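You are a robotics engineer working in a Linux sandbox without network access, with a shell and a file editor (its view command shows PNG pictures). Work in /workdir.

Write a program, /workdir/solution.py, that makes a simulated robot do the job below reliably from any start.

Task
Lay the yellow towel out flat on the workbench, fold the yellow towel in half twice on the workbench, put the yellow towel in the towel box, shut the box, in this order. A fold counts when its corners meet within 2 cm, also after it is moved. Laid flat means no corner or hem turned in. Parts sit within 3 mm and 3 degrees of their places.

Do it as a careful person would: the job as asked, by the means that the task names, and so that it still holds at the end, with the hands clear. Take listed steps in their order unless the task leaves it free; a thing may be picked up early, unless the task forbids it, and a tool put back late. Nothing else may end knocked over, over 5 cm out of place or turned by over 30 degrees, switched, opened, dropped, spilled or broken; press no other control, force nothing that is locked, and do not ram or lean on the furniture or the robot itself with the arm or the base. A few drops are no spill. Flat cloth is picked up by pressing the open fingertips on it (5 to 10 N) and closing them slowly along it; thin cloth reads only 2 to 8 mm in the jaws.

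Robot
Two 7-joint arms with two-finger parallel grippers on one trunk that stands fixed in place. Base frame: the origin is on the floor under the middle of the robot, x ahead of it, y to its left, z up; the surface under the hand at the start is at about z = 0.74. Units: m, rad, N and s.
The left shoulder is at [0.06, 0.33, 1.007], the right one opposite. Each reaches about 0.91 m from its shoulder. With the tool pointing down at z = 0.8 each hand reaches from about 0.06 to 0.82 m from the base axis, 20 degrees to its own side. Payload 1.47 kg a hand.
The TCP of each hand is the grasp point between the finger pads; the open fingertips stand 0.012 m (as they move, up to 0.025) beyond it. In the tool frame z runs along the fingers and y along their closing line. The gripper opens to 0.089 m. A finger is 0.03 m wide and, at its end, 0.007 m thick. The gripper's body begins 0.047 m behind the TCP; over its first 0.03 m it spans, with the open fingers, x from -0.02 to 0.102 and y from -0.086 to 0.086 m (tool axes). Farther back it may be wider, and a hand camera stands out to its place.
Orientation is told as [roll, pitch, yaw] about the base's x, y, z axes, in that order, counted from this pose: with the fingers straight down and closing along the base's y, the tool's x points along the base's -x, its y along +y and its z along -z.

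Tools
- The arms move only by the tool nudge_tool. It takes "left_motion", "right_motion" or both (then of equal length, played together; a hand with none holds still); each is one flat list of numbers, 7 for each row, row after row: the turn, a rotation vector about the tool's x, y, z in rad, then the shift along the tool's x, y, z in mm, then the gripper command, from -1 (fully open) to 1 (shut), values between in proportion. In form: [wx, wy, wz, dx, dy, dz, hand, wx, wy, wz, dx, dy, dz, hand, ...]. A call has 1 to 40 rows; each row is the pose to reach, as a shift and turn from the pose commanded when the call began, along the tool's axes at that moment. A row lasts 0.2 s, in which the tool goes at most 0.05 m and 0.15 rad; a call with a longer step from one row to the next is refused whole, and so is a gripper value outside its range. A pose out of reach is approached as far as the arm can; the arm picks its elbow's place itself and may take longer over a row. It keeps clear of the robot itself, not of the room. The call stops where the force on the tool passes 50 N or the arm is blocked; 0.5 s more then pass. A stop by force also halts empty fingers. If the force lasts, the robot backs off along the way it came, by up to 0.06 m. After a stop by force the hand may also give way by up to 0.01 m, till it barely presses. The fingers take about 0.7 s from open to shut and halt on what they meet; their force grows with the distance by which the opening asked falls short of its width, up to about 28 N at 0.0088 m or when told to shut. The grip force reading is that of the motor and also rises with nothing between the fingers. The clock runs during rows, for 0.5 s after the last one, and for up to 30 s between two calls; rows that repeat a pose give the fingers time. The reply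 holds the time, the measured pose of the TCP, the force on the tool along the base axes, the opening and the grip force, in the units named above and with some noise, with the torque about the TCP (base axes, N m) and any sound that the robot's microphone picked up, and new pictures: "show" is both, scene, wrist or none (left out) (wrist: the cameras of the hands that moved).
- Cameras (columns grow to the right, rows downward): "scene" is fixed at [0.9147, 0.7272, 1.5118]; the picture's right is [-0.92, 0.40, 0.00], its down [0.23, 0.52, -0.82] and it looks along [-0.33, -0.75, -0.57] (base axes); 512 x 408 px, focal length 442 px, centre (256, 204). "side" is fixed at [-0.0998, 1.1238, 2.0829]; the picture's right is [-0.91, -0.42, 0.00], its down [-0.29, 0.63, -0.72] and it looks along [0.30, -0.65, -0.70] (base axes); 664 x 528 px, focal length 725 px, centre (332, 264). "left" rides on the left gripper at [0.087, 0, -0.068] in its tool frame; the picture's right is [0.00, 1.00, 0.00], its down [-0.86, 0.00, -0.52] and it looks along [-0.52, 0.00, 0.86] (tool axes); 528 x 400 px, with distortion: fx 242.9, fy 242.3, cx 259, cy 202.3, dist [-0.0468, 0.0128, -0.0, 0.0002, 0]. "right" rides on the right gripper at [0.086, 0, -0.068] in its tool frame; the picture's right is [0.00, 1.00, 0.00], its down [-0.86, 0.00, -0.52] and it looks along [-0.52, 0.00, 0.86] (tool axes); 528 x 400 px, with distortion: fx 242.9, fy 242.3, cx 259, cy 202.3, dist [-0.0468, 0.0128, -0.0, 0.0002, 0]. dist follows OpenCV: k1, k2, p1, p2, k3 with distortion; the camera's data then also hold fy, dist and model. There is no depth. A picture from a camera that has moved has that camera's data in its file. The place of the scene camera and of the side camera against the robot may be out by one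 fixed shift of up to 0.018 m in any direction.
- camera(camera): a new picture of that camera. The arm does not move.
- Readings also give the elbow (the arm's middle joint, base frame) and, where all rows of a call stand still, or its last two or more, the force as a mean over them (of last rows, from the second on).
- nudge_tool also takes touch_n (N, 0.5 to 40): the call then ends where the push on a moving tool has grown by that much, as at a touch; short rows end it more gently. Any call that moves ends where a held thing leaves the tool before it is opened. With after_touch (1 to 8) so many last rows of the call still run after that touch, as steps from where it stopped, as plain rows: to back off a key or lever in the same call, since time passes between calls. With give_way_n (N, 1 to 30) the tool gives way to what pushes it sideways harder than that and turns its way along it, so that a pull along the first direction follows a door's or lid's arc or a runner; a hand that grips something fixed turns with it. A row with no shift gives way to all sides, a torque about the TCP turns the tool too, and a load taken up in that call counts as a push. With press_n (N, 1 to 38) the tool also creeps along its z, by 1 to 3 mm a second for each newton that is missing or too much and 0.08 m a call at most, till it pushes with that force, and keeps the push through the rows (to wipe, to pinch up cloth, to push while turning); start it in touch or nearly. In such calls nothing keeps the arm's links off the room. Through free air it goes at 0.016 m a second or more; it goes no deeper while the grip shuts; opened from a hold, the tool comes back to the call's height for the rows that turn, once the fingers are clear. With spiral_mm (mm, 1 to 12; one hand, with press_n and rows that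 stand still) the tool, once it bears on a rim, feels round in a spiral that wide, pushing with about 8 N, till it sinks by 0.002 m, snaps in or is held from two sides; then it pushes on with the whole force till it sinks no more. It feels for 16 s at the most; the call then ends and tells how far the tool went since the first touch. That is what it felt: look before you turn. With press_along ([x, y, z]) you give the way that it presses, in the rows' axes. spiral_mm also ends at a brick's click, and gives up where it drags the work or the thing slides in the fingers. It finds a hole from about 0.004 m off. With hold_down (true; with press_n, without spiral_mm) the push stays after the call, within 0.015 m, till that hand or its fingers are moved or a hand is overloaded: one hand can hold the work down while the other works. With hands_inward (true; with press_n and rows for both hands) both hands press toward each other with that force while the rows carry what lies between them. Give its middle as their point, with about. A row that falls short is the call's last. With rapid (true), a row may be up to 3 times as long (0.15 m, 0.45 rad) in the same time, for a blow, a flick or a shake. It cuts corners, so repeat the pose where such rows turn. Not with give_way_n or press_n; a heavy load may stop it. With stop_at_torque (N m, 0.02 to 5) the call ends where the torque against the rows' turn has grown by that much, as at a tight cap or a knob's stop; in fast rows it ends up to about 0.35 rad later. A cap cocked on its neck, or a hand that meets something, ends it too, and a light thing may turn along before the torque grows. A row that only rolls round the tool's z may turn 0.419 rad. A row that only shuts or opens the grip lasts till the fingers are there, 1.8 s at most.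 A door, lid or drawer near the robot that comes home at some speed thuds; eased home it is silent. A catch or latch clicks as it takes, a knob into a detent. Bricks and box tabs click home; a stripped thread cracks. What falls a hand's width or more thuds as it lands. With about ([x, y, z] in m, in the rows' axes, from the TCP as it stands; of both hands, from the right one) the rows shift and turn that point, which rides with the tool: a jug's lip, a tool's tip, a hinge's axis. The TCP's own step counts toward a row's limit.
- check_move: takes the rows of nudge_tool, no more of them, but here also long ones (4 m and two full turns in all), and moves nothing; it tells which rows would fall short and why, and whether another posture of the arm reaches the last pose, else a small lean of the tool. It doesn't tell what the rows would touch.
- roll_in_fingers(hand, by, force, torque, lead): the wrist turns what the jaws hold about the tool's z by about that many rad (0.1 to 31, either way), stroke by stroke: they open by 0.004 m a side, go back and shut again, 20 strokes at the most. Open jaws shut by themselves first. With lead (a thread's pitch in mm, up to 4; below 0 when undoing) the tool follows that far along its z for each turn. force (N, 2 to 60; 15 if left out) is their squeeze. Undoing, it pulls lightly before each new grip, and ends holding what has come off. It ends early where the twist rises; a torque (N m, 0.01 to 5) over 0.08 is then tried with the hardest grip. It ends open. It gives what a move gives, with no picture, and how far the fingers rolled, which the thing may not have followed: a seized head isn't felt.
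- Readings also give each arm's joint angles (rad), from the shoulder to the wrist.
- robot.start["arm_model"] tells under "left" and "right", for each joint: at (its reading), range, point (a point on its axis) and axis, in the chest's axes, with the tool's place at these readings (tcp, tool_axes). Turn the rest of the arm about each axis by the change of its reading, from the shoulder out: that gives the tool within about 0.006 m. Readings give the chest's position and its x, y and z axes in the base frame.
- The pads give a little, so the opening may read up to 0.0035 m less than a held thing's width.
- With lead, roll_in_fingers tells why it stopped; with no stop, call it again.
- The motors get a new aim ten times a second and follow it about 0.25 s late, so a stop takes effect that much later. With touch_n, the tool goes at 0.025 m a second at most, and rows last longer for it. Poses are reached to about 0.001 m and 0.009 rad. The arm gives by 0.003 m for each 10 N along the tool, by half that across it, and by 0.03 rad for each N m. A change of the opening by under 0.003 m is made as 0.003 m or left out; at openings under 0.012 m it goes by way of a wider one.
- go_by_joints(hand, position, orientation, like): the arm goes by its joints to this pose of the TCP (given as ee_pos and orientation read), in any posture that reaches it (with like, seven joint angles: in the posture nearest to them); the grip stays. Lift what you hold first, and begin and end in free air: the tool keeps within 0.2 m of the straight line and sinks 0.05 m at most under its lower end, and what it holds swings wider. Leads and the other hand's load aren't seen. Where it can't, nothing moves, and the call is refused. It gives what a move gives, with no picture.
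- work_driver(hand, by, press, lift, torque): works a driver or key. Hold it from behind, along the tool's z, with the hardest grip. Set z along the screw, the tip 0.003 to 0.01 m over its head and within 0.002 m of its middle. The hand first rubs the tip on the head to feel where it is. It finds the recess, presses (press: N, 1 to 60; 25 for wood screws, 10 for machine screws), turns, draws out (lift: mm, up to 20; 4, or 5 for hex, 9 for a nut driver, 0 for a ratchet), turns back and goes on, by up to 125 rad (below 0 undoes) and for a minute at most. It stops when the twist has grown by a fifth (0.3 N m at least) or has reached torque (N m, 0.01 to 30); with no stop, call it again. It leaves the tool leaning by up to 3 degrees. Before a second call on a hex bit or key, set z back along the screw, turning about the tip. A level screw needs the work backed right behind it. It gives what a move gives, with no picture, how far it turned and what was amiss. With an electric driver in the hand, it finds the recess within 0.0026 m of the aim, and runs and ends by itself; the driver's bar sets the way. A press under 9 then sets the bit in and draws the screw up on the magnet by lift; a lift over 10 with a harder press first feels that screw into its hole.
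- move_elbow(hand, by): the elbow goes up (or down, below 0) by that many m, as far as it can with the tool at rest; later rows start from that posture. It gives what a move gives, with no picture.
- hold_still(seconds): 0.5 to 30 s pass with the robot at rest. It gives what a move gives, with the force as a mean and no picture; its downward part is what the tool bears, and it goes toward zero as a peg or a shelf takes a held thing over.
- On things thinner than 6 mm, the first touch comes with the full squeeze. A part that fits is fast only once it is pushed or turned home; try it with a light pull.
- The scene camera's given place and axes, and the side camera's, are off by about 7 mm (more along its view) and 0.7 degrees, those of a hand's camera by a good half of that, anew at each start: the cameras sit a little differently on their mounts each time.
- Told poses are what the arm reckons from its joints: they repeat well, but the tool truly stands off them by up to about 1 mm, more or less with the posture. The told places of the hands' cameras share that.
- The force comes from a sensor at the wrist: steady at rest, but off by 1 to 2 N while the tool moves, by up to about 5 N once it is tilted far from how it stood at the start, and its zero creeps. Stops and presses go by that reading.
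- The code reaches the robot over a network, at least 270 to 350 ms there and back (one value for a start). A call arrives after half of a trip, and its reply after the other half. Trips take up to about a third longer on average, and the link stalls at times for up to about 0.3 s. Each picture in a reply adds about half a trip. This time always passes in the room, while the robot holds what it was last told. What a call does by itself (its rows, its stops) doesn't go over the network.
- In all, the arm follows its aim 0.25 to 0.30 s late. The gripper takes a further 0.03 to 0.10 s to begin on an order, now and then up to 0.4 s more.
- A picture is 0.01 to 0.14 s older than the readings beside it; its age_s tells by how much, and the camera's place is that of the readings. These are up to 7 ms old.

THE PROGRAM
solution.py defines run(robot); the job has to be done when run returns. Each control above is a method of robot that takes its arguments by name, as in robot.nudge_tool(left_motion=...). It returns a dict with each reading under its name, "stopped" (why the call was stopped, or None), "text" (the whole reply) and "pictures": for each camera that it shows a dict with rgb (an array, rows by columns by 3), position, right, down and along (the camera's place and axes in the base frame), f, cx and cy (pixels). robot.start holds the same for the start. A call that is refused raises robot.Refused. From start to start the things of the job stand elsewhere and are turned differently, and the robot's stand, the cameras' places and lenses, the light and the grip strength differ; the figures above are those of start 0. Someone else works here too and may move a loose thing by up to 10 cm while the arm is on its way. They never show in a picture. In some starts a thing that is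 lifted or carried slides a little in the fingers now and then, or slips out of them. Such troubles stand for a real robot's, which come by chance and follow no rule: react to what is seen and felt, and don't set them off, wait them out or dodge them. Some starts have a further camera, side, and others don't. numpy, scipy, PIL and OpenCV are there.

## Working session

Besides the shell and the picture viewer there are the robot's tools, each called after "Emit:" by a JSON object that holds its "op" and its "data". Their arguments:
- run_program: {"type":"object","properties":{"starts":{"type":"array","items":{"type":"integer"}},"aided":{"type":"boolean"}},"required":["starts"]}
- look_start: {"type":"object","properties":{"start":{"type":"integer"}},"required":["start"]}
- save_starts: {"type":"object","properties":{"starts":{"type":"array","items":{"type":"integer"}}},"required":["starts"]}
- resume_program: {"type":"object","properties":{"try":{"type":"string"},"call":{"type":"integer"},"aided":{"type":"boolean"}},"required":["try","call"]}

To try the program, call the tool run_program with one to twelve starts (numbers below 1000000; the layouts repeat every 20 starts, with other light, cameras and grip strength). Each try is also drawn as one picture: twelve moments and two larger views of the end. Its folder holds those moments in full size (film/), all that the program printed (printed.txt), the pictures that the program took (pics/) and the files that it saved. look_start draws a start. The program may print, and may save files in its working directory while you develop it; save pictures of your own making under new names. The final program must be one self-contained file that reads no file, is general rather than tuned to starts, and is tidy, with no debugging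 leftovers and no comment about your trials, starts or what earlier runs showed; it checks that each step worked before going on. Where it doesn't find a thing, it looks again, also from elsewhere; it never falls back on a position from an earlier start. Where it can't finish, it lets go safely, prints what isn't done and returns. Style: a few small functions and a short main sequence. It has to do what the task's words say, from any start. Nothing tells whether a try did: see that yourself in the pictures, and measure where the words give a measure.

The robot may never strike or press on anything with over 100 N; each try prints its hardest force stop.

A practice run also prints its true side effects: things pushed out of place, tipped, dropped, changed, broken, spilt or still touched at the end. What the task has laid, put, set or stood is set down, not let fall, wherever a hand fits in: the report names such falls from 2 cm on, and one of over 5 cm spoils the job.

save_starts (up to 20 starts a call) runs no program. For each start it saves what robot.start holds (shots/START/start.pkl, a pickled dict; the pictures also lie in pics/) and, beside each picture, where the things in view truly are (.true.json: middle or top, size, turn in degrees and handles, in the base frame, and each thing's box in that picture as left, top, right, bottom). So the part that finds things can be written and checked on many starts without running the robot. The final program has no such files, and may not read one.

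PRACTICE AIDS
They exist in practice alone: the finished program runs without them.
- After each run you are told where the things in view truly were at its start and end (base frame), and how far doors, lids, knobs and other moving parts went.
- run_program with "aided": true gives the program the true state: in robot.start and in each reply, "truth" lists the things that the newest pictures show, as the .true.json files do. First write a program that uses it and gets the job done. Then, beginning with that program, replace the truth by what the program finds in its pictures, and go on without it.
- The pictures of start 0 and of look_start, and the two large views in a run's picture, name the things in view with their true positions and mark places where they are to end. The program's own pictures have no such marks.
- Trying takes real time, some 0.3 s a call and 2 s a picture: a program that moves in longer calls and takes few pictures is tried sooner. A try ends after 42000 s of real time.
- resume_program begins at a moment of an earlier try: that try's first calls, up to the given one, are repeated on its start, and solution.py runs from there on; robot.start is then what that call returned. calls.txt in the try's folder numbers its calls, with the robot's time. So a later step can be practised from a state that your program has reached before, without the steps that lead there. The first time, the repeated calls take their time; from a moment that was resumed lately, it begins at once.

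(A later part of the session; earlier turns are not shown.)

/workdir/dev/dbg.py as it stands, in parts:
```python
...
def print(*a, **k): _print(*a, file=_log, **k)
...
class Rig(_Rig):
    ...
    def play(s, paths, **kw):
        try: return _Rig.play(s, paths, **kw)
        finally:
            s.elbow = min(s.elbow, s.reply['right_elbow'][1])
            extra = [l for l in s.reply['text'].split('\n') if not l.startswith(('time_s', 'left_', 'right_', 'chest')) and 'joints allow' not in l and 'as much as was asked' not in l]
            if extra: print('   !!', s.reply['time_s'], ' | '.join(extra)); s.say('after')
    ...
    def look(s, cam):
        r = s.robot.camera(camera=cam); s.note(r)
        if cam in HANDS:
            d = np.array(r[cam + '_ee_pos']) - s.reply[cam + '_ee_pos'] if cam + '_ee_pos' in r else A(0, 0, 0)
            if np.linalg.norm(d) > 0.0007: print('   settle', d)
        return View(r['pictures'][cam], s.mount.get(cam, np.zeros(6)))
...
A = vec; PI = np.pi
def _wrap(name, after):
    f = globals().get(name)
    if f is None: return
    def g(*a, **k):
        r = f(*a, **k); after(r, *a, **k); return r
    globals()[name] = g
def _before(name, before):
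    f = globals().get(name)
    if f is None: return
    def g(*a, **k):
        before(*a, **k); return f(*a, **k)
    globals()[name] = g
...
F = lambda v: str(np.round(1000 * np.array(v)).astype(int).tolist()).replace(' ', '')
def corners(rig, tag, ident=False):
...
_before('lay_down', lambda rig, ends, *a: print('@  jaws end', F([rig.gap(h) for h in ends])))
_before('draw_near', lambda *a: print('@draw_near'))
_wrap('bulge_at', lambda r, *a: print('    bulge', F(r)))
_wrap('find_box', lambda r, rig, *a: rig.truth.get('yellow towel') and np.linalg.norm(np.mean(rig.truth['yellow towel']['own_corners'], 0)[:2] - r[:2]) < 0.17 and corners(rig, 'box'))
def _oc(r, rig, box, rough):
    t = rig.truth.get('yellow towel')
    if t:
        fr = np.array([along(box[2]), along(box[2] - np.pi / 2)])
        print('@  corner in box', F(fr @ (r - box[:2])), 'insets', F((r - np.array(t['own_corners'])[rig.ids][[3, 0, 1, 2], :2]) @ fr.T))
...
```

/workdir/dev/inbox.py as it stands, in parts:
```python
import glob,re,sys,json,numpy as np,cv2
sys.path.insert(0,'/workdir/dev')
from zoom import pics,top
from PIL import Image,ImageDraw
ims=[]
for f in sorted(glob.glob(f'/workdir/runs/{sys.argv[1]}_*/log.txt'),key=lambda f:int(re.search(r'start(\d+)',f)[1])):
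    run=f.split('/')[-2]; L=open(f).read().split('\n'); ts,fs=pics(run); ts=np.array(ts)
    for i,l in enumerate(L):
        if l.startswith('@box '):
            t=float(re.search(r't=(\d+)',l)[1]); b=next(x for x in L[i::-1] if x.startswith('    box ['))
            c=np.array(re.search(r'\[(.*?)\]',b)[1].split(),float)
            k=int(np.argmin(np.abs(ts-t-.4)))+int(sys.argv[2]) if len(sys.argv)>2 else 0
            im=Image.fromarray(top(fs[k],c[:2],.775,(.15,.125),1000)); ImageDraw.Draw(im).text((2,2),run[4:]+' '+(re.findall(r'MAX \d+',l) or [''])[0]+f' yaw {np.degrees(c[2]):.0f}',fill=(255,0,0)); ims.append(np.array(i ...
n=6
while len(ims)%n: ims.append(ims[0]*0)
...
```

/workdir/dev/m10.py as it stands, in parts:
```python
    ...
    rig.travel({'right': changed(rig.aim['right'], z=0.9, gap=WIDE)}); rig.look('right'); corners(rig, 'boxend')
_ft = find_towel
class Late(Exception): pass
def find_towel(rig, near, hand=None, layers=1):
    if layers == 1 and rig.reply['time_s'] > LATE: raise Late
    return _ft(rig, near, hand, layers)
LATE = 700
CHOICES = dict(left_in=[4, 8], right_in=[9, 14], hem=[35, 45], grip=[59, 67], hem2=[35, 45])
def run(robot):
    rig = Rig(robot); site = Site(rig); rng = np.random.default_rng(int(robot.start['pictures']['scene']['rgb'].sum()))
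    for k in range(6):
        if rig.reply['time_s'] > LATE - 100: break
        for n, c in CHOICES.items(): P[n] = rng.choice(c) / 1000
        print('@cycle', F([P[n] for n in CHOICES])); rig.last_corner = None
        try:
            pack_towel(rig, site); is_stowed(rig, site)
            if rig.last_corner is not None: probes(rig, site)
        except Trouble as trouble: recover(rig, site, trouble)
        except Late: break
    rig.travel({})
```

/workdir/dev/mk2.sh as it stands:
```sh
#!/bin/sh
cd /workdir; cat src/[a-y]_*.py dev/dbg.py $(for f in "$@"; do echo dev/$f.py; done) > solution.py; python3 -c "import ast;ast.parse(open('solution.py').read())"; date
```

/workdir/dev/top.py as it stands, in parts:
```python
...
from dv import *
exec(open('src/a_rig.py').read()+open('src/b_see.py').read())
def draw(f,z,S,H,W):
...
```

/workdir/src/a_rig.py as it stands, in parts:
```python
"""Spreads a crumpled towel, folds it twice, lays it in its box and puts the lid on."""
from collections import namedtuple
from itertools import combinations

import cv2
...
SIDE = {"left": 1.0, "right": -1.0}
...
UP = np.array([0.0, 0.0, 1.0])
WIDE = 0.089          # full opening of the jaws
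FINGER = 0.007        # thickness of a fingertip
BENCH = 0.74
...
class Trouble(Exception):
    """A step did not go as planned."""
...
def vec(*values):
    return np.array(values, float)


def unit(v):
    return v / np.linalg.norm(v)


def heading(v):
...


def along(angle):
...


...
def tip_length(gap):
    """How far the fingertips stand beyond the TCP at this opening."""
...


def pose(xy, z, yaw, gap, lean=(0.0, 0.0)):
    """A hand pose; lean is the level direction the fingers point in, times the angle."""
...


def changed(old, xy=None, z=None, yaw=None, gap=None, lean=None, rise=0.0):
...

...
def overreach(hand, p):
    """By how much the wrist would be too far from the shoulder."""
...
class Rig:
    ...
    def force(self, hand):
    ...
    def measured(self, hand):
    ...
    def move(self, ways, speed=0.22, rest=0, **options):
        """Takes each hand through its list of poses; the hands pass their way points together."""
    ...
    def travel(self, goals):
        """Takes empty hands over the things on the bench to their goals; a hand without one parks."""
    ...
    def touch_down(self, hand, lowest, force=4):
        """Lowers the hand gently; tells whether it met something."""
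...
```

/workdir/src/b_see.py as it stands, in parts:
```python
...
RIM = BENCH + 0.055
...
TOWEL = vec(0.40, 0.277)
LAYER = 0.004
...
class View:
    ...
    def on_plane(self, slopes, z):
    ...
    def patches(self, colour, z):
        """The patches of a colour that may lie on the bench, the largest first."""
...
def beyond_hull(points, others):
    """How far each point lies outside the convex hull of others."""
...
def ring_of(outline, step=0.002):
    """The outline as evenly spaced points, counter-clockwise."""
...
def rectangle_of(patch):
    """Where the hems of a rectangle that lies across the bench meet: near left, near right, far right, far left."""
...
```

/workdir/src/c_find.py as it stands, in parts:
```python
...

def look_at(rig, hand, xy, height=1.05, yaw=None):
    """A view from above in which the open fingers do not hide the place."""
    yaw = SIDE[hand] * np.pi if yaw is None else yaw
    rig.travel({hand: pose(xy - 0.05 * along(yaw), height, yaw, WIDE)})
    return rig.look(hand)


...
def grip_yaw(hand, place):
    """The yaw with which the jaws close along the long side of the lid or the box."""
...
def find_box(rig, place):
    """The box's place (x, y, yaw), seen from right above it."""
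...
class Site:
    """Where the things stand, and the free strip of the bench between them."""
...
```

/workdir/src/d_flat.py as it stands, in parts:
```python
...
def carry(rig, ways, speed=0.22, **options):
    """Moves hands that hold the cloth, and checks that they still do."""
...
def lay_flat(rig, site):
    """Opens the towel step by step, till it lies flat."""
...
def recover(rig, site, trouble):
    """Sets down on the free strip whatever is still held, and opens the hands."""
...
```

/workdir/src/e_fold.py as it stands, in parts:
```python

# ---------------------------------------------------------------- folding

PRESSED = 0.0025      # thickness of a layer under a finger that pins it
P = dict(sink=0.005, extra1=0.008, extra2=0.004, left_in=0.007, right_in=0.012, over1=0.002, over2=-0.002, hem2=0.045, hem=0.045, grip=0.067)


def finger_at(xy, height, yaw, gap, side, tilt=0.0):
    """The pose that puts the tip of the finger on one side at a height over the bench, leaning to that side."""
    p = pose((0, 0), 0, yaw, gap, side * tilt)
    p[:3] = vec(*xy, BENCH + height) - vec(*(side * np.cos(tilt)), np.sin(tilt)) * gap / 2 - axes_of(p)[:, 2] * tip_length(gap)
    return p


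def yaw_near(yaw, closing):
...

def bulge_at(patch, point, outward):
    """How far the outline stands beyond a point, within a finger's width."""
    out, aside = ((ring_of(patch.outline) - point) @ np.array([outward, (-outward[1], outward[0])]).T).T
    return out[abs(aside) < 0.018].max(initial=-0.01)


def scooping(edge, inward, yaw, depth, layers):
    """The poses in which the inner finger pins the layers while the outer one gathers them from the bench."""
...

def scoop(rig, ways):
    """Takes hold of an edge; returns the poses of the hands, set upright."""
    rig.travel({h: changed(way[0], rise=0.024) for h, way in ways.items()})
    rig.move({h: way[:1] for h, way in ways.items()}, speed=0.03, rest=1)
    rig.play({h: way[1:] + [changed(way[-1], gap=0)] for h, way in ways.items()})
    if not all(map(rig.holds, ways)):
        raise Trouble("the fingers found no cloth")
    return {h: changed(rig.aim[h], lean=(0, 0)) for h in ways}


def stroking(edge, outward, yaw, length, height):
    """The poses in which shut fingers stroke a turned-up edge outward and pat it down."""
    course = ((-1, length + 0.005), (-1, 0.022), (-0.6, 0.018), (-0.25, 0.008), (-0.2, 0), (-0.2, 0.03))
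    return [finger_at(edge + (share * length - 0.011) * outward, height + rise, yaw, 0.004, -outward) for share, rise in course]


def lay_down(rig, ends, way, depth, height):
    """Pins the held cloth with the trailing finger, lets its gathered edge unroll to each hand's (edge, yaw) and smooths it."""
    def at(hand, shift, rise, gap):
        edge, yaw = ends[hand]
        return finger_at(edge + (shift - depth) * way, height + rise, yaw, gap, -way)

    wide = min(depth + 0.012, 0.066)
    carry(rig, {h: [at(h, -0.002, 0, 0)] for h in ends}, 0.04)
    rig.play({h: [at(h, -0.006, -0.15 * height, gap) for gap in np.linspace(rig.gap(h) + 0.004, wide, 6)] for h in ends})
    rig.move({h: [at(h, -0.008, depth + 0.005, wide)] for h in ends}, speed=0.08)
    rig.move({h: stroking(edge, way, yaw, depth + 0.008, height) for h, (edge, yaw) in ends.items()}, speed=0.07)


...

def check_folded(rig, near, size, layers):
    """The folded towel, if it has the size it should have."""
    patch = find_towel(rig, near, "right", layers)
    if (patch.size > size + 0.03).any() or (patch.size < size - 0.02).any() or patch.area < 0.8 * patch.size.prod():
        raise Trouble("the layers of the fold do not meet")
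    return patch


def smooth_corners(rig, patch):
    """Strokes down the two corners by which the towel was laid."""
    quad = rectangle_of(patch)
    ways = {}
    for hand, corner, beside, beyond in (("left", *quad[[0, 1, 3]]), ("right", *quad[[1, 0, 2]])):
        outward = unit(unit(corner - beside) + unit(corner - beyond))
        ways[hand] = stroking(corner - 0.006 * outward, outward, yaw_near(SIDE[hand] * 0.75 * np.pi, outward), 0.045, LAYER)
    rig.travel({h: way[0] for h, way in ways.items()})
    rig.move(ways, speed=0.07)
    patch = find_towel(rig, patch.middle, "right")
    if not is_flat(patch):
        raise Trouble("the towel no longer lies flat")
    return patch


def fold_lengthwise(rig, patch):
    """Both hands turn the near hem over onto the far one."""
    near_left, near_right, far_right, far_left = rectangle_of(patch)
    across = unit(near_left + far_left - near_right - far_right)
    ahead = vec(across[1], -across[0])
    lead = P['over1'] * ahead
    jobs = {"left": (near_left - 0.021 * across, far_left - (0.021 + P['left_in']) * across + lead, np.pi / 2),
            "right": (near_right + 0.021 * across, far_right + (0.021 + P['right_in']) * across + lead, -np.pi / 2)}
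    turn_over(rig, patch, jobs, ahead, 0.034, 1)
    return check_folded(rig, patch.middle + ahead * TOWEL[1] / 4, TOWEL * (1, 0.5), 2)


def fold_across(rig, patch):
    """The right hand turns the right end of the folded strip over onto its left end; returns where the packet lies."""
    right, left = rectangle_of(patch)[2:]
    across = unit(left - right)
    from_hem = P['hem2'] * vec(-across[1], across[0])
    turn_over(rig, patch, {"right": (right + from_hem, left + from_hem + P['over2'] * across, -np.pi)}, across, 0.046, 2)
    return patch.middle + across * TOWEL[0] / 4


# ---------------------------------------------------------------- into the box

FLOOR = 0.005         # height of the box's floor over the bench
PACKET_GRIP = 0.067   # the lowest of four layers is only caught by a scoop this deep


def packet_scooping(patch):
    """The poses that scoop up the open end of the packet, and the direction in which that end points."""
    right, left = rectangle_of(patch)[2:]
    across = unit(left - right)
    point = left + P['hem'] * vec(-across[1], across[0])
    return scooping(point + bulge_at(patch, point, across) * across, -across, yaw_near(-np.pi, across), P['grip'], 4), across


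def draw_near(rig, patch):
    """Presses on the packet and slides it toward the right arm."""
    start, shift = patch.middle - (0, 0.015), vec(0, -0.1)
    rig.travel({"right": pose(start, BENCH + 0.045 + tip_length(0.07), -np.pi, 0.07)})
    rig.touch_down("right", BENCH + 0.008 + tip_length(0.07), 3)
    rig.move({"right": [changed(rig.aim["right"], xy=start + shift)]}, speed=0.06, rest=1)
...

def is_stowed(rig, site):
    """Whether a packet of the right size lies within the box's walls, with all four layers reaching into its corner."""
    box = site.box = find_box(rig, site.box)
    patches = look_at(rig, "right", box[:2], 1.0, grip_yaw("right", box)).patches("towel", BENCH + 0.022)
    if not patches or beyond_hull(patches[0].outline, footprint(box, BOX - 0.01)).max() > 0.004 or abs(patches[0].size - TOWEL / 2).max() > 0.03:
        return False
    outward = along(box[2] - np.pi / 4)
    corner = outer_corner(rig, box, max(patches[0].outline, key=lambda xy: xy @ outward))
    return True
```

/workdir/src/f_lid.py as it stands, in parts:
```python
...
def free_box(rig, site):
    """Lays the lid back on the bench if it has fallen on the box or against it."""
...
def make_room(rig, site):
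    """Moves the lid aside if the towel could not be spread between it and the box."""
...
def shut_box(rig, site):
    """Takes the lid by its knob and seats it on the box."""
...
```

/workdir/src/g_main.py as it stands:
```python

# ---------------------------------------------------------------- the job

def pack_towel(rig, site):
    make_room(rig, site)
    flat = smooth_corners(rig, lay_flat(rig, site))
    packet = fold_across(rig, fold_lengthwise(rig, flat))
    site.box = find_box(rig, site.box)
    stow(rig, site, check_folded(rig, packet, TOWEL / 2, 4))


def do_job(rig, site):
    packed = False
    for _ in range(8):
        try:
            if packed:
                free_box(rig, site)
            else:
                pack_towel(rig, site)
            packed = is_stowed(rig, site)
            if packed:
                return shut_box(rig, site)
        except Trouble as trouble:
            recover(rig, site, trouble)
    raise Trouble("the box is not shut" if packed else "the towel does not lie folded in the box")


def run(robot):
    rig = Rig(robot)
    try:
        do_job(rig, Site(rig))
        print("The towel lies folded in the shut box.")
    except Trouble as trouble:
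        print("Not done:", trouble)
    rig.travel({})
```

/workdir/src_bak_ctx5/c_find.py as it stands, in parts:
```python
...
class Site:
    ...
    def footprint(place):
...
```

```bash
cd /workdir && cp -r src src_bak_ctx9 && python3 - <<'EOF'
src = open('src/e_fold.py').read()
head, rest = src.split('def finger_at', 1)
finger = 'def finger_at' + rest.split('def bulge_at')[0]
smooth = 'def smooth_corners' + src.split('def smooth_corners')[1].split('def fold_lengthwise')[0]
stroking = 'def stroking' + src.split('def stroking')[1].split('def lay_down')[0]
scoop = 'def scoop(' + src.split('def scoop(')[1].split('def stroking')[0]
check = 'def check_folded' + src.split('def check_folded')[1].split('def smooth_corners')[0]
new = '''

# ---------------------------------------------------------------- folding

PRESSED = 0.0025      # thickness of a layer under a finger that pins it
SINK = 0.005          # a finger aimed this far into the cloth pins it with about 10 N
DEPTH = {1: 0.038, 2: 0.050, 4: 0.063}    # how far from the edge so many layers are pinned to be scooped up
FROM_HEM = 0.035      # how far beside their corners stacked layers are taken
INSET = {"left": 0.005, "right": 0.011}   # inner layers stick out after the second fold, so they are laid inward


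''' + finger + '''def scooping(edge, inward, yaw, layers):
    """The poses in which the inner finger pins the layers while the outer one gathers them from the bench."""
    depth, height = DEPTH[layers], layers * PRESSED
    return [finger_at(edge + depth * inward, height - SINK, yaw_near(yaw, inward), gap, inward, np.arcsin((height - 0.0018) / (gap + FINGER)))
            for gap in np.linspace(depth + 0.008, 0.011 + 0.0037 * layers, 8)]


''' + scoop + stroking + '''def lay_down(rig, edges, way, depth, height):
    """Pins the held cloth with the trailing finger, lets its gathered edge unroll to each hand's place and smooths it."""
    yaws, wide = {h: rig.aim[h][3] for h in edges}, min(depth + 0.01, 0.066)

    def at(hand, back, rise, gap):
        return finger_at(edges[hand] - (depth + back) * way, height + rise, yaws[hand], gap, -way)

    carry(rig, {h: [at(h, 0.002, 0, 0)] for h in edges}, 0.04)
    rig.play({h: [at(h, 0.006, -0.15 * height, gap) for gap in np.linspace(rig.gap(h) + 0.004, wide, 6)] for h in edges})
    rig.move({h: [at(h, 0.008, depth + 0.003, wide)] for h in edges}, speed=0.08)
    rig.move({h: stroking(edges[h] - 0.005 * way, way, yaws[h], depth + 0.005, height) for h in edges}, speed=0.07)


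def turn_over(rig, jobs, way, layers):
    """Scoops up an edge and takes it in a low arc onto the opposite one; a hand's job is (point, its place, yaw)."""
    depth, height, apex = DEPTH[layers], 2 * layers * LAYER, 0.04 + 0.015 * layers
    starts = scoop(rig, {h: scooping(point, way, yaw, layers) for h, (point, _, yaw) in jobs.items()})
    stops = {h: finger_at(jobs[h][1] - (depth + 0.002) * way, height + 0.012, starts[h][3], 0, -way) for h in jobs}
    arc = ((0.06, 0.03), (0.3, apex), (0.75, 0.8 * apex), (0.97, 0.015), (1, 0))
    carry(rig, {h: [changed(starts[h] + share * (stops[h] - starts[h]), rise=rise) for share, rise in arc] for h in jobs}, 0.15)
    lay_down(rig, {h: jobs[h][1] for h in jobs}, way, depth, height)


''' + check + smooth + '''def fold_lengthwise(rig, patch):
    """Both hands turn the near hem over onto the far one; returns the folded strip."""
    near_left, near_right, far_right, far_left = rectangle_of(patch)
    across = unit(near_left + far_left - near_right - far_right)
    ahead = vec(across[1], -across[0])
    jobs = {h: (near - 0.021 * SIDE[h] * across, far - (0.021 * SIDE[h] + INSET[h] * SIDE[h]) * across - 0.001 * ahead, SIDE[h] * np.pi / 2)
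            for h, near, far in (("left", near_left, far_left), ("right", near_right, far_right))}
    turn_over(rig, jobs, ahead, 1)
    strip = check_folded(rig, patch.middle + ahead * TOWEL[1] / 4, TOWEL * (1, 0.5), 2)
    quad = rectangle_of(strip)
    if np.linalg.norm(quad[[0, 1]] - quad[[3, 2]], axis=1).max() > TOWEL[1] / 2 + 0.008:
        raise Trouble("the hems of the first fold do not meet")
    return strip


def fold_across(rig, patch):
    """The right hand turns the right end of the strip over onto its left end; returns where the packet lies."""
    right, left = rectangle_of(patch)[2:]
    across = unit(left - right)
    beside = FROM_HEM * vec(-across[1], across[0])
    turn_over(rig, {"right": (right + beside, left + beside, -np.pi)}, across, 2)
    return patch.middle + across * TOWEL[0] / 4


def thickness_at(rig, xy, outward, floor):
    """Feels how high the cloth lies under the inner edge of the shut fingers."""
    def at(height):
        return finger_at(xy + FINGER * outward, floor + height, yaw_near(-1.25 * np.pi, outward), 0.003, -outward, -0.2)

    rig.travel({"right": at(0.03)})
    rig.touch_down("right", at(0.002)[2], 3)
    rig.play({"right": [rig.aim["right"]] * 5}, press_n=6)
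    return rig.measured("right")[0][2] - at(0)[2]


def corners_meet(rig, patch, opening, floor):
    """Whether all four layers of a packet, whose open end has this heading, reach close to both edges of its corner."""
    frame = np.array([along(opening), along(opening - np.pi / 2)])
    rough = max(patch.outline, key=lambda xy: xy @ frame.sum(0))
    view = look_at(rig, "right", rough, 0.94, yaw_near(-1.25 * np.pi, frame[0]), 0.09)
    points = np.vstack([ring_of(p.outline) - rough for p in view.patches("towel", BENCH + floor + 2 * LAYER)] + [[1, 1]]) @ frame.T
    corner = points[(abs(points) < 0.04).all(1)].max(0, initial=-0.04)
    spots = rough + (corner - [(0.02, 0.03), (0.03, 0.017)]) @ frame
    return all(4.6 * PRESSED < thickness_at(rig, xy, outward, floor) < 0.025 for xy, outward in zip(spots, frame))


# ---------------------------------------------------------------- into the box

FLOOR = 0.005         # height of the box's floor over the bench


def packet_scooping(patch):
    """The poses that scoop up the open end of the packet, and the direction in which that end points."""
    right, left = rectangle_of(patch)[2:]
    across = unit(left - right)
    out, aside = ((ring_of(patch.outline) - left) @ np.array([across, (-across[1], across[0])]).T).T
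    edge = left + FROM_HEM * vec(-across[1], across[0]) + out[abs(aside - FROM_HEM) < 0.018].max(initial=-0.01) * across
    return scooping(edge, -across, -np.pi, 4), across


def draw_near(rig, patch):
    """Presses on the packet and slides it toward the right arm, if that cannot scoop it up where it lies."""
    if max(overreach("right", p) for p in packet_scooping(patch)[0]) <= 0:
        return patch
    start, shift = patch.middle - (0, 0.015), vec(0, -0.1)
    rig.travel({"right": pose(start, BENCH + 0.045 + tip_length(0.07), -np.pi, 0.07)})
    rig.touch_down("right", BENCH + 0.008 + tip_length(0.07), 3)
    rig.move({"right": [changed(rig.aim["right"], xy=start + shift)]}, speed=0.06, rest=1)
    return check_folded(rig, patch.middle + shift, TOWEL / 2, 4)


def stow(rig, box, patch):
    """Carries the packet by its open end, which keeps the corners together, and draws it over the rim into the box."""
    way, across = packet_scooping(patch)
    held = scoop(rig, {"right": way})["right"]
    carry(rig, {"right": [changed(held, xy=held[:2] - shift * across, z=z) for shift, z in ((0.02, 0.82), (0.1, 0.92), (0.1, 0.98))]}, 0.15)
    edge = box[:2] + 0.102 * along(box[2]) + (0.068 - FROM_HEM) * along(box[2] - np.pi / 2)
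    slant = box[2] - 0.09     # held off its middle, the packet trails askew by this angle
    course = [finger_at(edge - back * along(slant), FLOOR + height, slant - 1.5 * np.pi, 0, -along(slant))
              for back, height in ((0.252, 0.22), (0.242, 0.17), (0.2, 0.11), (0.148, 0.075), (0.084, 0.045), (DEPTH[4] + 0.002, 0.028))]
    carry(rig, {"right": course[:1]}, 0.18, rest=2)
    carry(rig, {"right": course[1:]}, 0.1)
    lay_down(rig, {"right": edge}, along(slant), DEPTH[4], FLOOR + 4 * LAYER)


def check_stowed(rig, site):
    """Makes sure that the packet lies within the box's walls and that its corners still meet."""
    box = site.box = find_box(rig, site.box)
    view = look_at(rig, "right", box[:2], 1.0, grip_yaw("right", box))
    for patch in view.patches("towel", BENCH + 0.025)[:1]:
        inside = beyond_hull(view.on_plane(patch.slopes, RIM), footprint(box)).max() < -0.002
        if inside and abs(patch.size - TOWEL / 2).max() < 0.04 and corners_meet(rig, patch, box[2], FLOOR):
            return
    raise Trouble("the towel does not lie neatly in the box")
'''
open('src/e_fold.py', 'w').write(new)

s = open('src/c_find.py').read()
s = s.replace('''def look_at(rig, hand, xy, height=1.05, yaw=None):''', '''def look_at(rig, hand, xy, height=1.05, yaw=None, back=0.05):''')
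s = s.replace('pose(xy - 0.05 * along(yaw), height, yaw, WIDE)', 'pose(xy - back * along(yaw), height, yaw, WIDE)')
open('src/c_find.py', 'w').write(s)
EOF
python3 - <<'EOF'
import numpy as np
# old pose: rough - 0.09*frame[1], yaw = box-1.5pi ; frame[1] = along(box - pi/2)
yaw=-1.5*np.pi; print(np.cos(yaw),np.sin(yaw), 'frame1', np.cos(-np.pi/2), np.sin(-np.pi/2))
EOF
```

```text
-1.8369701987210297e-16 1.0 frame1 6.123233995736766e-17 -1.0
```

```bash
cd /workdir && cp src_bak_ctx9/c_find.py src/c_find.py && python3 - <<'EOF'
s = open('src/e_fold.py').read()
s = s.replace('''    view = look_at(rig, "right", rough, 0.94, yaw_near(-1.25 * np.pi, frame[0]), 0.09)
    points = np.vstack([ring_of(p.outline) - rough for p in view.patches("towel", BENCH + floor + 2 * LAYER)] + [[1, 1]]) @ frame.T
''', '''    yaw = yaw_near(-1.25 * np.pi, frame[0])
    rig.travel({"right": pose(rough + 0.09 * along(yaw), 0.94, yaw, WIDE)})
    seen = rig.look("right").patches("towel", BENCH + floor + 2 * LAYER)
    points = (np.vstack([ring_of(p.outline) for p in seen or [patch]]) - rough) @ frame.T
''')
s = s.replace('''    return rig.measured("right")[0][2] - at(0)[2]
''', '''    thickness = rig.measured("right")[0][2] - at(0)[2]
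    rig.move({"right": [at(0.065)]}, 0.1)
    return thickness
''')
open('src/e_fold.py', 'w').write(s)
open('src/g_main.py', 'w').write('''

# ---------------------------------------------------------------- the job

def pack_towel(rig, site):
    make_room(rig, site)
    flat = smooth_corners(rig, lay_flat(rig, site))
    middle = fold_across(rig, fold_lengthwise(rig, flat))
    packet = draw_near(rig, check_folded(rig, middle, TOWEL / 2, 4))
    if not corners_meet(rig, packet, heading(packet_scooping(packet)[1]), 0):
        raise Trouble("the corners of the second fold do not meet")
    site.box = find_box(rig, site.box)
    stow(rig, site.box, check_folded(rig, packet.middle, TOWEL / 2, 4))


def do_job(rig, site):
    """Packs the towel and shuts the box; after a step that failed it tidies up and begins again where needed."""
    lid_tries, trouble = 0, None
    for _ in range(14):
        try:
            if trouble:
                recover(rig, site, trouble)
            if lid_tries:
                free_box(rig, site)
            if lid_tries % 4 == 0:
                lid_tries = 0
                pack_towel(rig, site)
            if not is_stowed(rig, site):
                lid_tries = 0
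                raise Trouble("the towel does not lie neatly in the box")
            lid_tries += 1
            return shut_box(rig, site)
        except Trouble as new:
            trouble = new
    with suppress(Trouble):
        recover(rig, site, trouble)
    raise Trouble("the box is not shut" if lid_tries else "the towel does not lie folded in the box")


def run(robot):
    rig = Rig(robot)
    try:
        do_job(rig, Site(rig))
        print("The towel lies folded in the shut box.")
    except Trouble as trouble:
        print("Not done:", trouble)
    with suppress(Trouble):
        rig.travel({})
''')
s = open('src/e_fold.py').read()
s = s[:s.index('def check_stowed')] + '''def is_stowed(rig, site):
    """Whether the packet lies within the box's walls, with its corners still together."""
    box = site.box = find_box(rig, site.box)
    view = look_at(rig, "right", box[:2], 1.0, grip_yaw("right", box))
    return any(beyond_hull(view.on_plane(patch.slopes, RIM), footprint(box)).max() < -0.002
               and abs(patch.size - TOWEL / 2).max() < 0.04 and corners_meet(rig, patch, box[2], FLOOR)
               for patch in view.patches("towel", BENCH + 0.025)[:1])
'''
open('src/e_fold.py', 'w').write(s)
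s = open('src/a_rig.py').read()
s = s.replace('from collections import namedtuple\n', 'from collections import namedtuple\nfrom contextlib import suppress\n')
open('src/a_rig.py', 'w').write(s)

d = open('dev/dbg.py').read()
d = d[:d.index('def _oc(')]
d = d.replace("_before('draw_near', lambda *a: print('@draw_near'))", "_wrap('draw_near', lambda r, rig, p: r is not p and print('@draw_near'))")
d += '''
def _th(r, rig, xy, outward, floor):
    t = rig.truth.get('yellow towel')
    print('@  probe', 'box' if floor else 'bench', f'{1000 * r:.1f}', *([] if not t else ['reach', F((np.array(t['own_corners'])[rig.ids][[3, 0, 1, 2], :2] - xy) @ outward)]))
_wrap('thickness_at', _th)
_before('pack_towel', lambda rig, site: print('@cycle', F([DEPTH[1], INSET['left'], INSET['right'], FROM_HEM])))
_wrap('shut_box', lambda r, rig, site: (rig.travel({}), rig.look('right'), print('@shut', {k: v for k, v in rig.truth.get('towel box lid', {}).items() if k in ('centre', 'yaw', 'tilt')}, rig.truth.get('towel box', {}).get('centre'), 't', rig.reply['time_s'])))
'''
open('dev/dbg.py', 'w').write(d)
open('dev/m12.py', 'w').write('''_ft = find_towel
class Late(Exception): pass
def find_towel(rig, near, hand=None, layers=1):
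    if layers == 1 and rig.reply['time_s'] > LATE: raise Late
    return _ft(rig, near, hand, layers)
LATE = 750
_cm = corners_meet
def corners_meet(rig, patch, opening, floor):
    """logs both probes always"""
    global all
    import builtins
    all = lambda g: builtins.all(list(g))
    try: r = _cm(rig, patch, opening, floor)
    finally: del all
    print('@  meet', r)
    return True
def run(robot):
    global FROM_HEM
    rig = Rig(robot); site = Site(rig); rng = np.random.default_rng(int(robot.start['pictures']['scene']['rgb'].sum())); ok = False
    for k in range(6):
        if rig.reply['time_s'] > LATE - 130: break
        DEPTH[1] = rng.choice([.035, .038, .041]); ok = False
        try:
            pack_towel(rig, site); ok = is_stowed(rig, site)
            rig.travel({'right': changed(rig.aim['right'], z=0.9, gap=WIDE)}); rig.look('right'); corners(rig, 'boxend')
        except Trouble as trouble: recover(rig, site, trouble)
        except Late: break
    if ok:
        try: shut_box(rig, site)
        except Trouble as trouble: recover(rig, site, trouble)
    rig.travel({})
''')
EOF
cat dev/m5.py dev/m8.py
```

```text
def setup17(robot):
    rig = Rig(robot); rig.aside['right'] = -0.635; rig.mount['right'] = A(0.0014, 0.0065, 0., 0.0029, 0.0008, 0.0006); rig.ids = [2, 1, 0, 3]
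    site = Site.__new__(Site); site.box = A(0.4667, -0.6347, 0.0028); site.near = 0.3
    return rig, site
def log4(rig, tag, cams=('right',)):
    for c in cams: rig.look(c)
    C = np.array(rig.truth['yellow towel']['own_corners'])[rig.ids] - (0, 0, .743)
    print(f'@{tag:7s}', *[F(c) for c in C], 'top', F(rig.truth['yellow towel']['top_z'] - .746), *[f'{h[0]} {F(rig.measured(h)[0] - (0, 0, .74))} w{F(rig.gap(h))} {rig.force(h)[2]:.1f}N' for h in HANDS])
def scoop(rig, ways):
    rig.travel({h: changed(way[0], rise=0.024) for h, way in ways.items()}); log4(rig, 'hover')
    rig.move({h: way[:1] for h, way in ways.items()}, speed=0.03, rest=1); log4(rig, 'down', HANDS)
    rig.play({h: way[1:] + [changed(way[-1], gap=0)] for h, way in ways.items()}); log4(rig, 'shut', HANDS)
    return {h: changed(rig.aim[h], lean=(0, 0)) for h in ways}
_before('lay_down', lambda rig, *a: log4(rig, 'over', HANDS))
def run(robot):
    rig, site = setup17(robot)
    p = next(iter(rig.look('right').patches('towel', BENCH + LAYER)))
    fold_lengthwise(rig, p); log4(rig, 'end', ())
def run(robot):
    rig, site = setup17(robot)
    p = next(iter(rig.look('right').patches('towel', BENCH + LAYER)))
    p = fold_lengthwise(rig, p); log4(rig, 'end', ())
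    c = fold_across(rig, p); p = check_folded(rig, c, TOWEL / 2, 4)
    stow(rig, site, p); site.box = find_box(rig, site.box)
```

```bash
cd /workdir && cat > dev/m13.py <<'EOF'
def run(robot):
    rig = Rig(robot); rig.aside['right'] = -0.635; rig.mount['right'] = A(0.0014, 0.0065, 0., 0.0029, 0.0008, 0.0006); rig.ids = [2, 1, 0, 3]
    site = Site.__new__(Site); site.box = A(0.4667, -0.6347, 0.0028); site.near = 0.3
    p = next(iter(rig.look('right').patches('towel', BENCH + LAYER)))
    middle = fold_across(rig, fold_lengthwise(rig, p))
    packet = draw_near(rig, check_folded(rig, middle, TOWEL / 2, 4))
    corners_meet(rig, packet, heading(packet_scooping(packet)[1]), 0)
    site.box = find_box(rig, site.box)
    stow(rig, site.box, check_folded(rig, packet.middle, TOWEL / 2, 4))
    print('@', is_stowed(rig, site))
    rig.travel({'right': changed(rig.aim['right'], z=0.9, gap=WIDE)}); rig.look('right'); corners(rig, 'boxend')
EOF
dev/mk2.sh m12 m13
```

```text
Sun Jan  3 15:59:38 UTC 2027
```

Emit:
{"op": "resume_program", "data": {"try": "040_start17", "call": 83, "aided": true}}

```text
start 17: the program ran to its end; ended at 385 s after 65 calls; force stops 0; side effects: none; picture: runs/051_start17/film.png
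truly, at the start (base frame, m): yellow towel middle [0.717, 0.131, 0.762], its own corners [[0.72, 0.07, 0.76], [0.839, 0.151, 0.796], [0.663, 0.25, 0.776], [0.591, 0.086, 0.747]], 33% lying open; workbench top [0.647, -0.295, 0.74], turned -90.0 degrees; towel box top [0.467, -0.635, 0.745], turned -90.0 degrees; towel box lid middle [0.422, 0.105, 0.757], turned -2.0 degrees; drip tray middle [0.716, 0.128, 0.754], turned -113.0 degrees
truly, at the end (base frame, m): yellow towel middle [0.475, -0.634, 0.761], its own corners [[0.579, -0.694, 0.767], [0.574, -0.679, 0.761], [0.572, -0.674, 0.748], [0.548, -0.693, 0.748]], 25% lying open; workbench top [0.647, -0.295, 0.74], turned -90.0 degrees; towel box top [0.467, -0.635, 0.745], turned -90.0 degrees; towel box lid middle [0.422, 0.105, 0.757], turned -2.0 degrees; towel box middle [0.467, -0.635, 0.767], turned -90.0 degrees
```

```bash
cd /workdir && grep "^@\|!!\|Trying" runs/051_start17/log.txt | cut -c1-200; python3 dev/inbox.py 051 0; ls runs/051_start17/pics; cat dev/mont.py
```

```text
@flat shear [-6,13] z [11,10,0,4] yaw -0.1 open 1.0 top 8
@  jaws [6,7]
@  jaws end [3,4]
@fold1  A2 [-12,-6,5] B2-B1 [-3,14,6] zA1 3 top 13 t=257
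@  size [409,148] fill 0.924
@  jaws [13]
@  jaws end [12]
@fold2  A2 [-12,-5,4] B2 [-11,-4,14] B1 [-2,-15,22] MAX 15 zA1 3 top 37 t=281
@  size [205,150] fill 0.914
@  probe bench 13.6 reach [19,14,15,4]
@  probe bench 13.1 reach [16,3,4,13]
@  meet True
@fold2  A2 [-13,-5,4] B2 [-11,-3,13] B1 [-1,-11,21] MAX 14 zA1 3 top 37 t=315
@  size [205,148] fill 0.920
@  jaws [16]
@  jaws end [14]
@box    A2 [-21,23,3] B2 [-14,26,24] B1 [0,27,30] MAX 31 zA1 5 top 49 t=355
@  probe box 11.4 reach [-8,15,18,19]
@  probe box 13.7 reach [11,-10,-3,11]
@  meet False
@ True
@boxend A2 [-19,24,0] B2 [-14,26,13] B1 [1,31,19] MAX 31 zA1 5 top 45 t=384
111_right.json
111_right.png
112_right.json
112_right.png
124_right.json
124_right.png
136_right.json
136_right.png
138_right.json
138_right.png
149_right.json
149_right.png
154_right.json
154_right.png
170_right.json
170_right.png
172_right.json
172_right.png
174_right.json
174_right.png
185_right.json
185_right.png
#!/usr/bin/env python3
"""mont.py out cols width file..."""
import sys,cv2,numpy as np,os
out,cols,w=sys.argv[1],int(sys.argv[2]),int(sys.argv[3]); ims=[]
for f in sys.argv[4:]:
    im=cv2.imread(f); h=int(w*0.78); s=min(w/im.shape[1],h/im.shape[0])
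    im=cv2.resize(im,None,fx=s,fy=s,interpolation=cv2.INTER_AREA if s<1 else cv2.INTER_CUBIC)
    c=np.zeros((h,w,3),np.uint8); c[:min(h,im.shape[0]),:min(w,im.shape[1])]=im[:h,:w]
    cv2.putText(c,os.path.basename(f)[:-4],(3,14),0,0.5,(0,0,255),1); ims.append(c)
while len(ims)%cols: ims.append(ims[0]*0)
cv2.imwrite(out,np.vstack([np.hstack(ims[i:i+cols]) for i in range(0,len(ims),cols)]))
```

```bash
cd /workdir && sed -n '146,160p' runs/051_start17/calls.txt | cut -c1-150; grep "box \[\|quad" runs/051_start17/log.txt | tail -6; python3 dev/mont.py v/m.png 3 520 runs/051_start17/pics/{154,172,174}_right.png
```

```text
146 381.7 s nudge_tool
147 383.8 s nudge_tool
148 384.1 s camera
    quad [[0.434,-0.054],[0.442,-0.452],[0.581,-0.457],[0.577,-0.064]]
    quad [[0.427,-0.055],[0.444,-0.257],[0.584,-0.259],[0.579,-0.067]]
    quad [[0.427,-0.055],[0.444,-0.257],[0.584,-0.259],[0.579,-0.067]]
    box [ 0.4663 -0.635   0.0044] true {'centre': [0.467, -0.635, 0.767], 'yaw': -90.0, 'tilt': 0}
    quad [[0.429,-0.055],[0.444,-0.257],[0.584,-0.259],[0.579,-0.068]]
    box [ 0.4667 -0.635   0.0052] true {'centre': [0.467, -0.635, 0.767], 'yaw': -90.0, 'tilt': 0}
```

View /workdir/v/m.png

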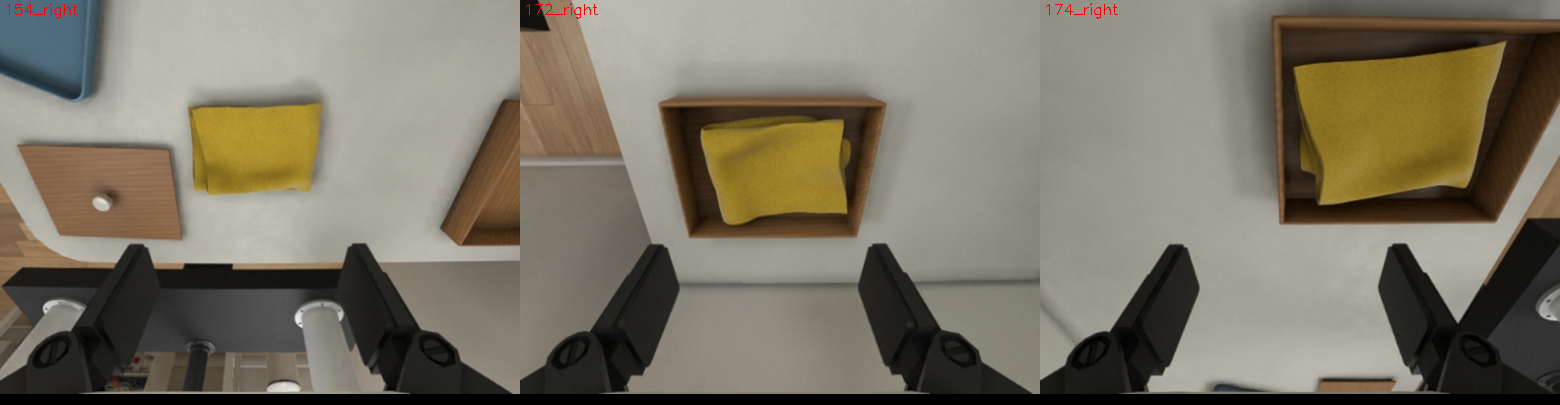

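```bash
cd /workdir && grep camera runs/051_start17/calls.txt | tail -8; cat > dev/n1.py <<'EOF'
def setup17b(robot):
    rig = Rig(robot); rig.aside['right'] = -0.635; rig.mount['right'] = A(0.0014, 0.0065, 0., 0.0029, 0.0008, 0.0006); rig.ids = [2, 1, 0, 3]
    site = Site.__new__(Site); site.box = A(0.4667, -0.6347, 0.0028); site.near = 0.3
    return rig, site
def stage(rig, tag, cam='right'):
    rig.look(cam)
    C = np.array(rig.truth['yellow towel']['own_corners'])[rig.ids][[3, 0, 1, 2]]
    p, ax = rig.measured('right'); yaw = rig.aim['right'][3]
    fr = np.array([[*along(yaw - PI / 2), 0], [*along(yaw + PI), 0], UP])
    print(f'@{tag:7s}', *[F(fr @ (c - p)) for c in C], 'z', F(p[2] - .74), f'w{F(rig.gap("right"))} {rig.force("right")[2]:.1f}N')
def staged(rig):
    play = rig.play
    def p(paths, **k):
        r = play(paths, **k); p.n += 1; stage(rig, f'{p.n}'); return r
    p.n = 0; rig.play = p
def run(robot):
    rig, site = setup17b(robot)
    p = next(iter(rig.look('right').patches('towel', BENCH + 4 * LAYER)))
    staged(rig)
    stow(rig, site.box, p)
    del rig.play
    rig.travel({'right': changed(rig.aim['right'], z=0.9, gap=WIDE)}); rig.look('right'); corners(rig, 'boxend')
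EOF
dev/mk2.sh n1
```

```text
104 281.6 s camera
106 284.0 s camera
116 308.3 s camera
120 315.8 s camera
134 355.6 s camera
136 357.6 s camera
138 364.1 s camera
148 384.1 s camera
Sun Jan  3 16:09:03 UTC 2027
```

Emit:
{"op": "resume_program", "data": {"try": "051_start17", "call": 120, "aided": true}}

```text
start 17: the program ran to its end; ended at 360 s after 26 calls; force stops 0; side effects: none; picture: runs/052_start17/film.png
truly, at the start (base frame, m): yellow towel middle [0.717, 0.131, 0.762], its own corners [[0.72, 0.07, 0.76], [0.839, 0.151, 0.796], [0.663, 0.25, 0.776], [0.591, 0.086, 0.747]], 33% lying open; workbench top [0.647, -0.295, 0.74], turned -90.0 degrees; towel box top [0.467, -0.635, 0.745], turned -90.0 degrees; towel box lid middle [0.422, 0.105, 0.757], turned -2.0 degrees; drip tray middle [0.716, 0.128, 0.754], turned -113.0 degrees
truly, at the end (base frame, m): yellow towel middle [0.473, -0.634, 0.761], its own corners [[0.579, -0.691, 0.773], [0.576, -0.679, 0.768], [0.57, -0.673, 0.748], [0.551, -0.69, 0.748]], 25% lying open; workbench top [0.647, -0.295, 0.74], turned -90.0 degrees; towel box top [0.467, -0.635, 0.745], turned -90.0 degrees; towel box lid middle [0.422, 0.105, 0.757], turned -2.0 degrees; towel box middle [0.467, -0.635, 0.767], turned -90.0 degrees
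```

```bash
cd /workdir && grep "^@\|!!\|Trying" runs/052_start17/log.txt | cut -c1-200; ls runs/052_start17/pics/*.png | wc -l; python3 dev/mont.py v/m.png 4 400 $(ls runs/052_start17/pics/*_right.png | tail -13 | head -12)
```

```text
@1       [96,22,-305] [91,9,-301] [93,11,-292] [85,21,-284] z 311 w89 0.6N
@2       [27,32,-38] [22,19,-34] [24,21,-25] [16,31,-17] z 44 w71 0.5N
@3       [27,31,-18] [21,18,-13] [21,20,0] [8,30,14] z 24 w73 10.7N
@4       [1,27,-22] [1,15,-19] [8,22,20] [-9,31,21] z 33 w16 11.6N
@  jaws [16]
@5       [6,26,-20] [4,15,-17] [1,21,23] [-15,30,19] z 239 w14 -0.2N
@6       [7,29,-21] [5,11,-18] [1,16,23] [-4,30,19] z 250 w14 -0.1N
@7       [7,30,-21] [5,11,-17] [1,16,23] [-3,29,20] z 57 w14 0.7N
@  jaws end [14]
@8       [7,29,-21] [5,10,-18] [1,16,22] [-4,28,20] z 49 w13 6.2N
@9       [2,27,-29] [11,10,-10] [4,19,14] [-7,31,23] z 37 w66 6.7N
@10      [8,26,-94] [23,6,-87] [28,12,-67] [29,23,-61] z 102 w66 0.0N
@11      [11,25,-68] [29,6,-68] [35,11,-48] [39,23,-43] z 76 w5 0.2N
@boxend A2 [-17,19,0] B2 [-11,25,20] B1 [1,28,25] MAX 28 zA1 5 top 44 t=359
14
```

View /workdir/v/m.png

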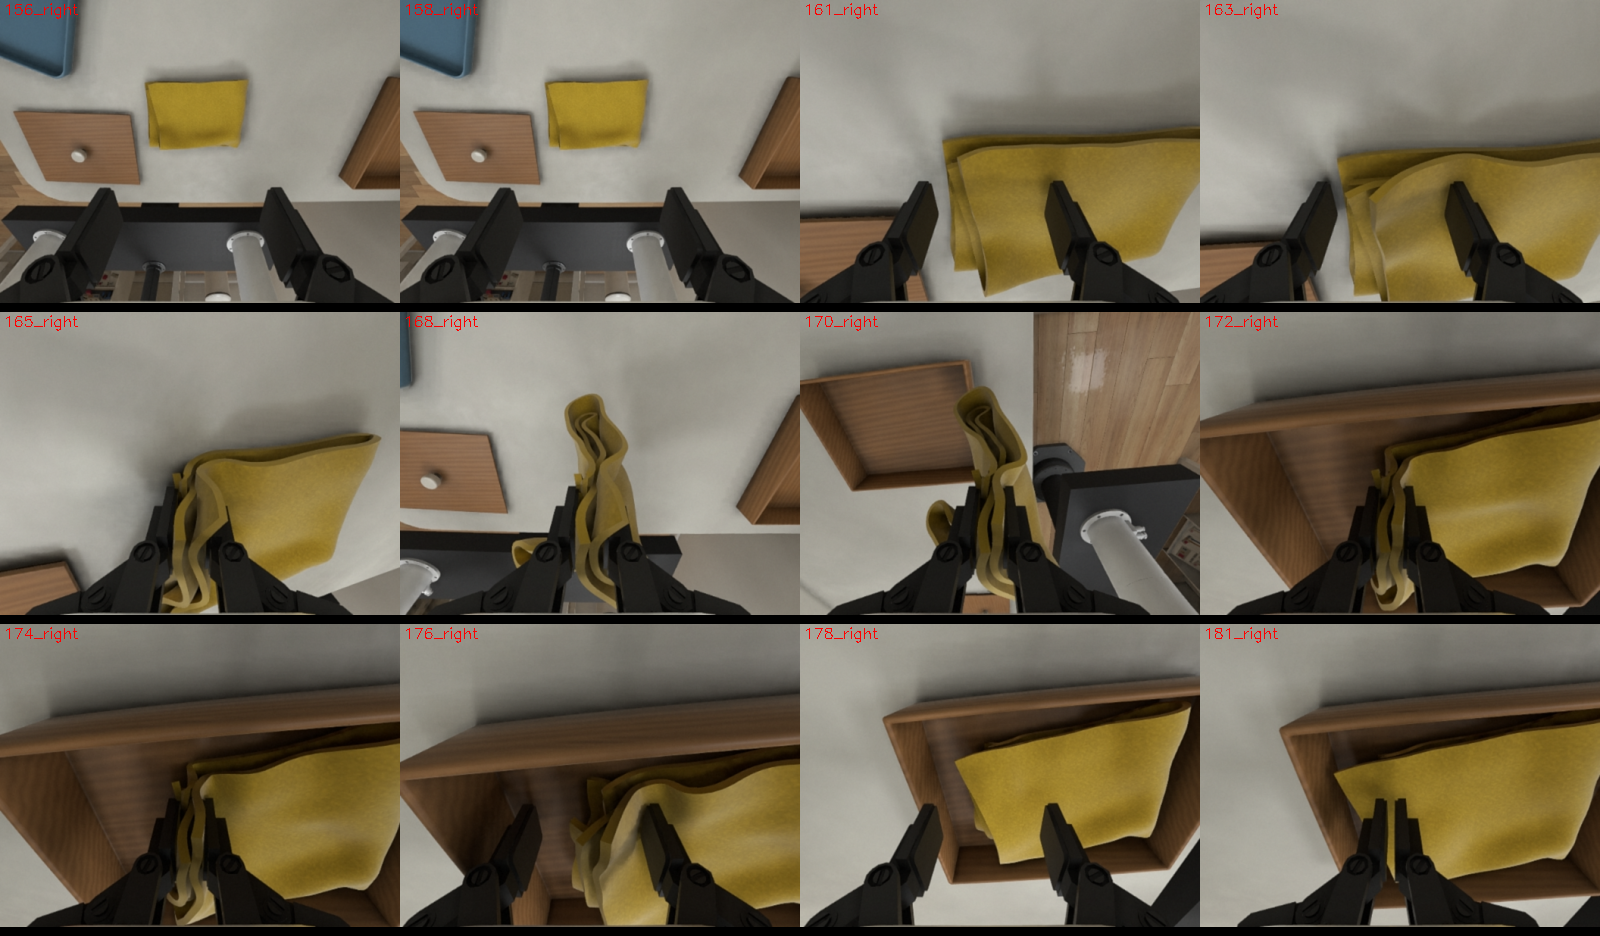

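```bash
cd /workdir && tail -14 runs/052_start17/calls.txt; cat > dev/n2.py <<'EOF'
def run(robot):
    rig, site = setup17b(robot); box = site.box
    edge = box[:2] + 0.102 * along(box[2]) + (0.068 - FROM_HEM) * along(box[2] - np.pi / 2)
    way = along(box[2] - 0.09); pin = edge - 0.071 * way; yaw = rig.aim['right'][3]
    at = lambda x, h: finger_at(pin + (x / 1000 - 0.002) * way, FLOOR + h / 1000, yaw, 0.004, -way)
    stage(rig, 'start')
    for leg in COURSE:
        rig.move({'right': [at(*p) for p in leg]}, 0.06); stage(rig, str(leg[-1]).replace(' ', ''))
    rig.travel({'right': changed(rig.aim['right'], z=0.9, gap=WIDE)}); rig.look('right'); corners(rig, 'boxend')
EOF
echo 'COURSE = [[(-10, 70), (-10, 48), (38, 48)], [(38, 36), (24, 10)], [(24, 45)], [(45, 45), (45, 13), (45, 45)]]' > dev/nv.py; dev/mk2.sh n1 n2 nv
```

```text
133 339.3 s nudge_tool
134 339.7 s camera
135 344.2 s nudge_tool
136 344.7 s camera
137 346.2 s nudge_tool
138 346.6 s camera
139 348.9 s nudge_tool
140 349.3 s camera
141 351.4 s nudge_tool
142 351.8 s camera
143 356.2 s nudge_tool
144 356.6 s camera
145 359.0 s nudge_tool
146 359.4 s camera
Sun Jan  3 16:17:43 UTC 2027
```

Emit:
{"op": "resume_program", "data": {"try": "052_start17", "call": 142, "aided": true}}

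```text
start 17: the program ran to its end; ended at 367 s after 11 calls; force stops 0; side effects: none; picture: runs/053_start17/film.png
truly, at the start (base frame, m): yellow towel middle [0.717, 0.131, 0.762], its own corners [[0.72, 0.07, 0.76], [0.839, 0.151, 0.796], [0.663, 0.25, 0.776], [0.591, 0.086, 0.747]], 33% lying open; workbench top [0.647, -0.295, 0.74], turned -90.0 degrees; towel box top [0.467, -0.635, 0.745], turned -90.0 degrees; towel box lid middle [0.422, 0.105, 0.757], turned -2.0 degrees; drip tray middle [0.716, 0.128, 0.754], turned -113.0 degrees
truly, at the end (base frame, m): yellow towel middle [0.449, -0.632, 0.761], its own corners [[0.547, -0.691, 0.772], [0.546, -0.681, 0.763], [0.542, -0.675, 0.748], [0.519, -0.69, 0.748]], 25% lying open; workbench top [0.647, -0.295, 0.74], turned -90.0 degrees; towel box top [0.467, -0.635, 0.745], turned -90.0 degrees; towel box lid middle [0.422, 0.105, 0.757], turned -2.0 degrees; towel box middle [0.467, -0.635, 0.767], turned -90.0 degrees
```

```bash
cd /workdir && grep "^@\|!!\|Trying" runs/053_start17/log.txt | cut -c1-200
```

```text
@start   [7,25,-94] [23,6,-87] [27,11,-67] [29,22,-61] z 102 w66 0.2N
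@(38,48) [1,26,-70] [16,7,-62] [21,12,-42] [23,23,-36] z 78 w5 0.5N
@(24,10) [-3,25,-37] [20,6,-35] [21,12,-31] [22,21,-27] z 44 w5 6.8N
@(24,45) [-2,26,-67] [21,8,-66] [24,15,-48] [26,24,-40] z 75 w5 0.2N
@(45,45) [-21,27,-67] [0,10,-67] [5,15,-52] [7,25,-43] z 75 w5 0.2N
@boxend A2 [-15,23,0] B2 [-9,27,15] B1 [1,28,24] MAX 28 zA1 5 top 45 t=366
```

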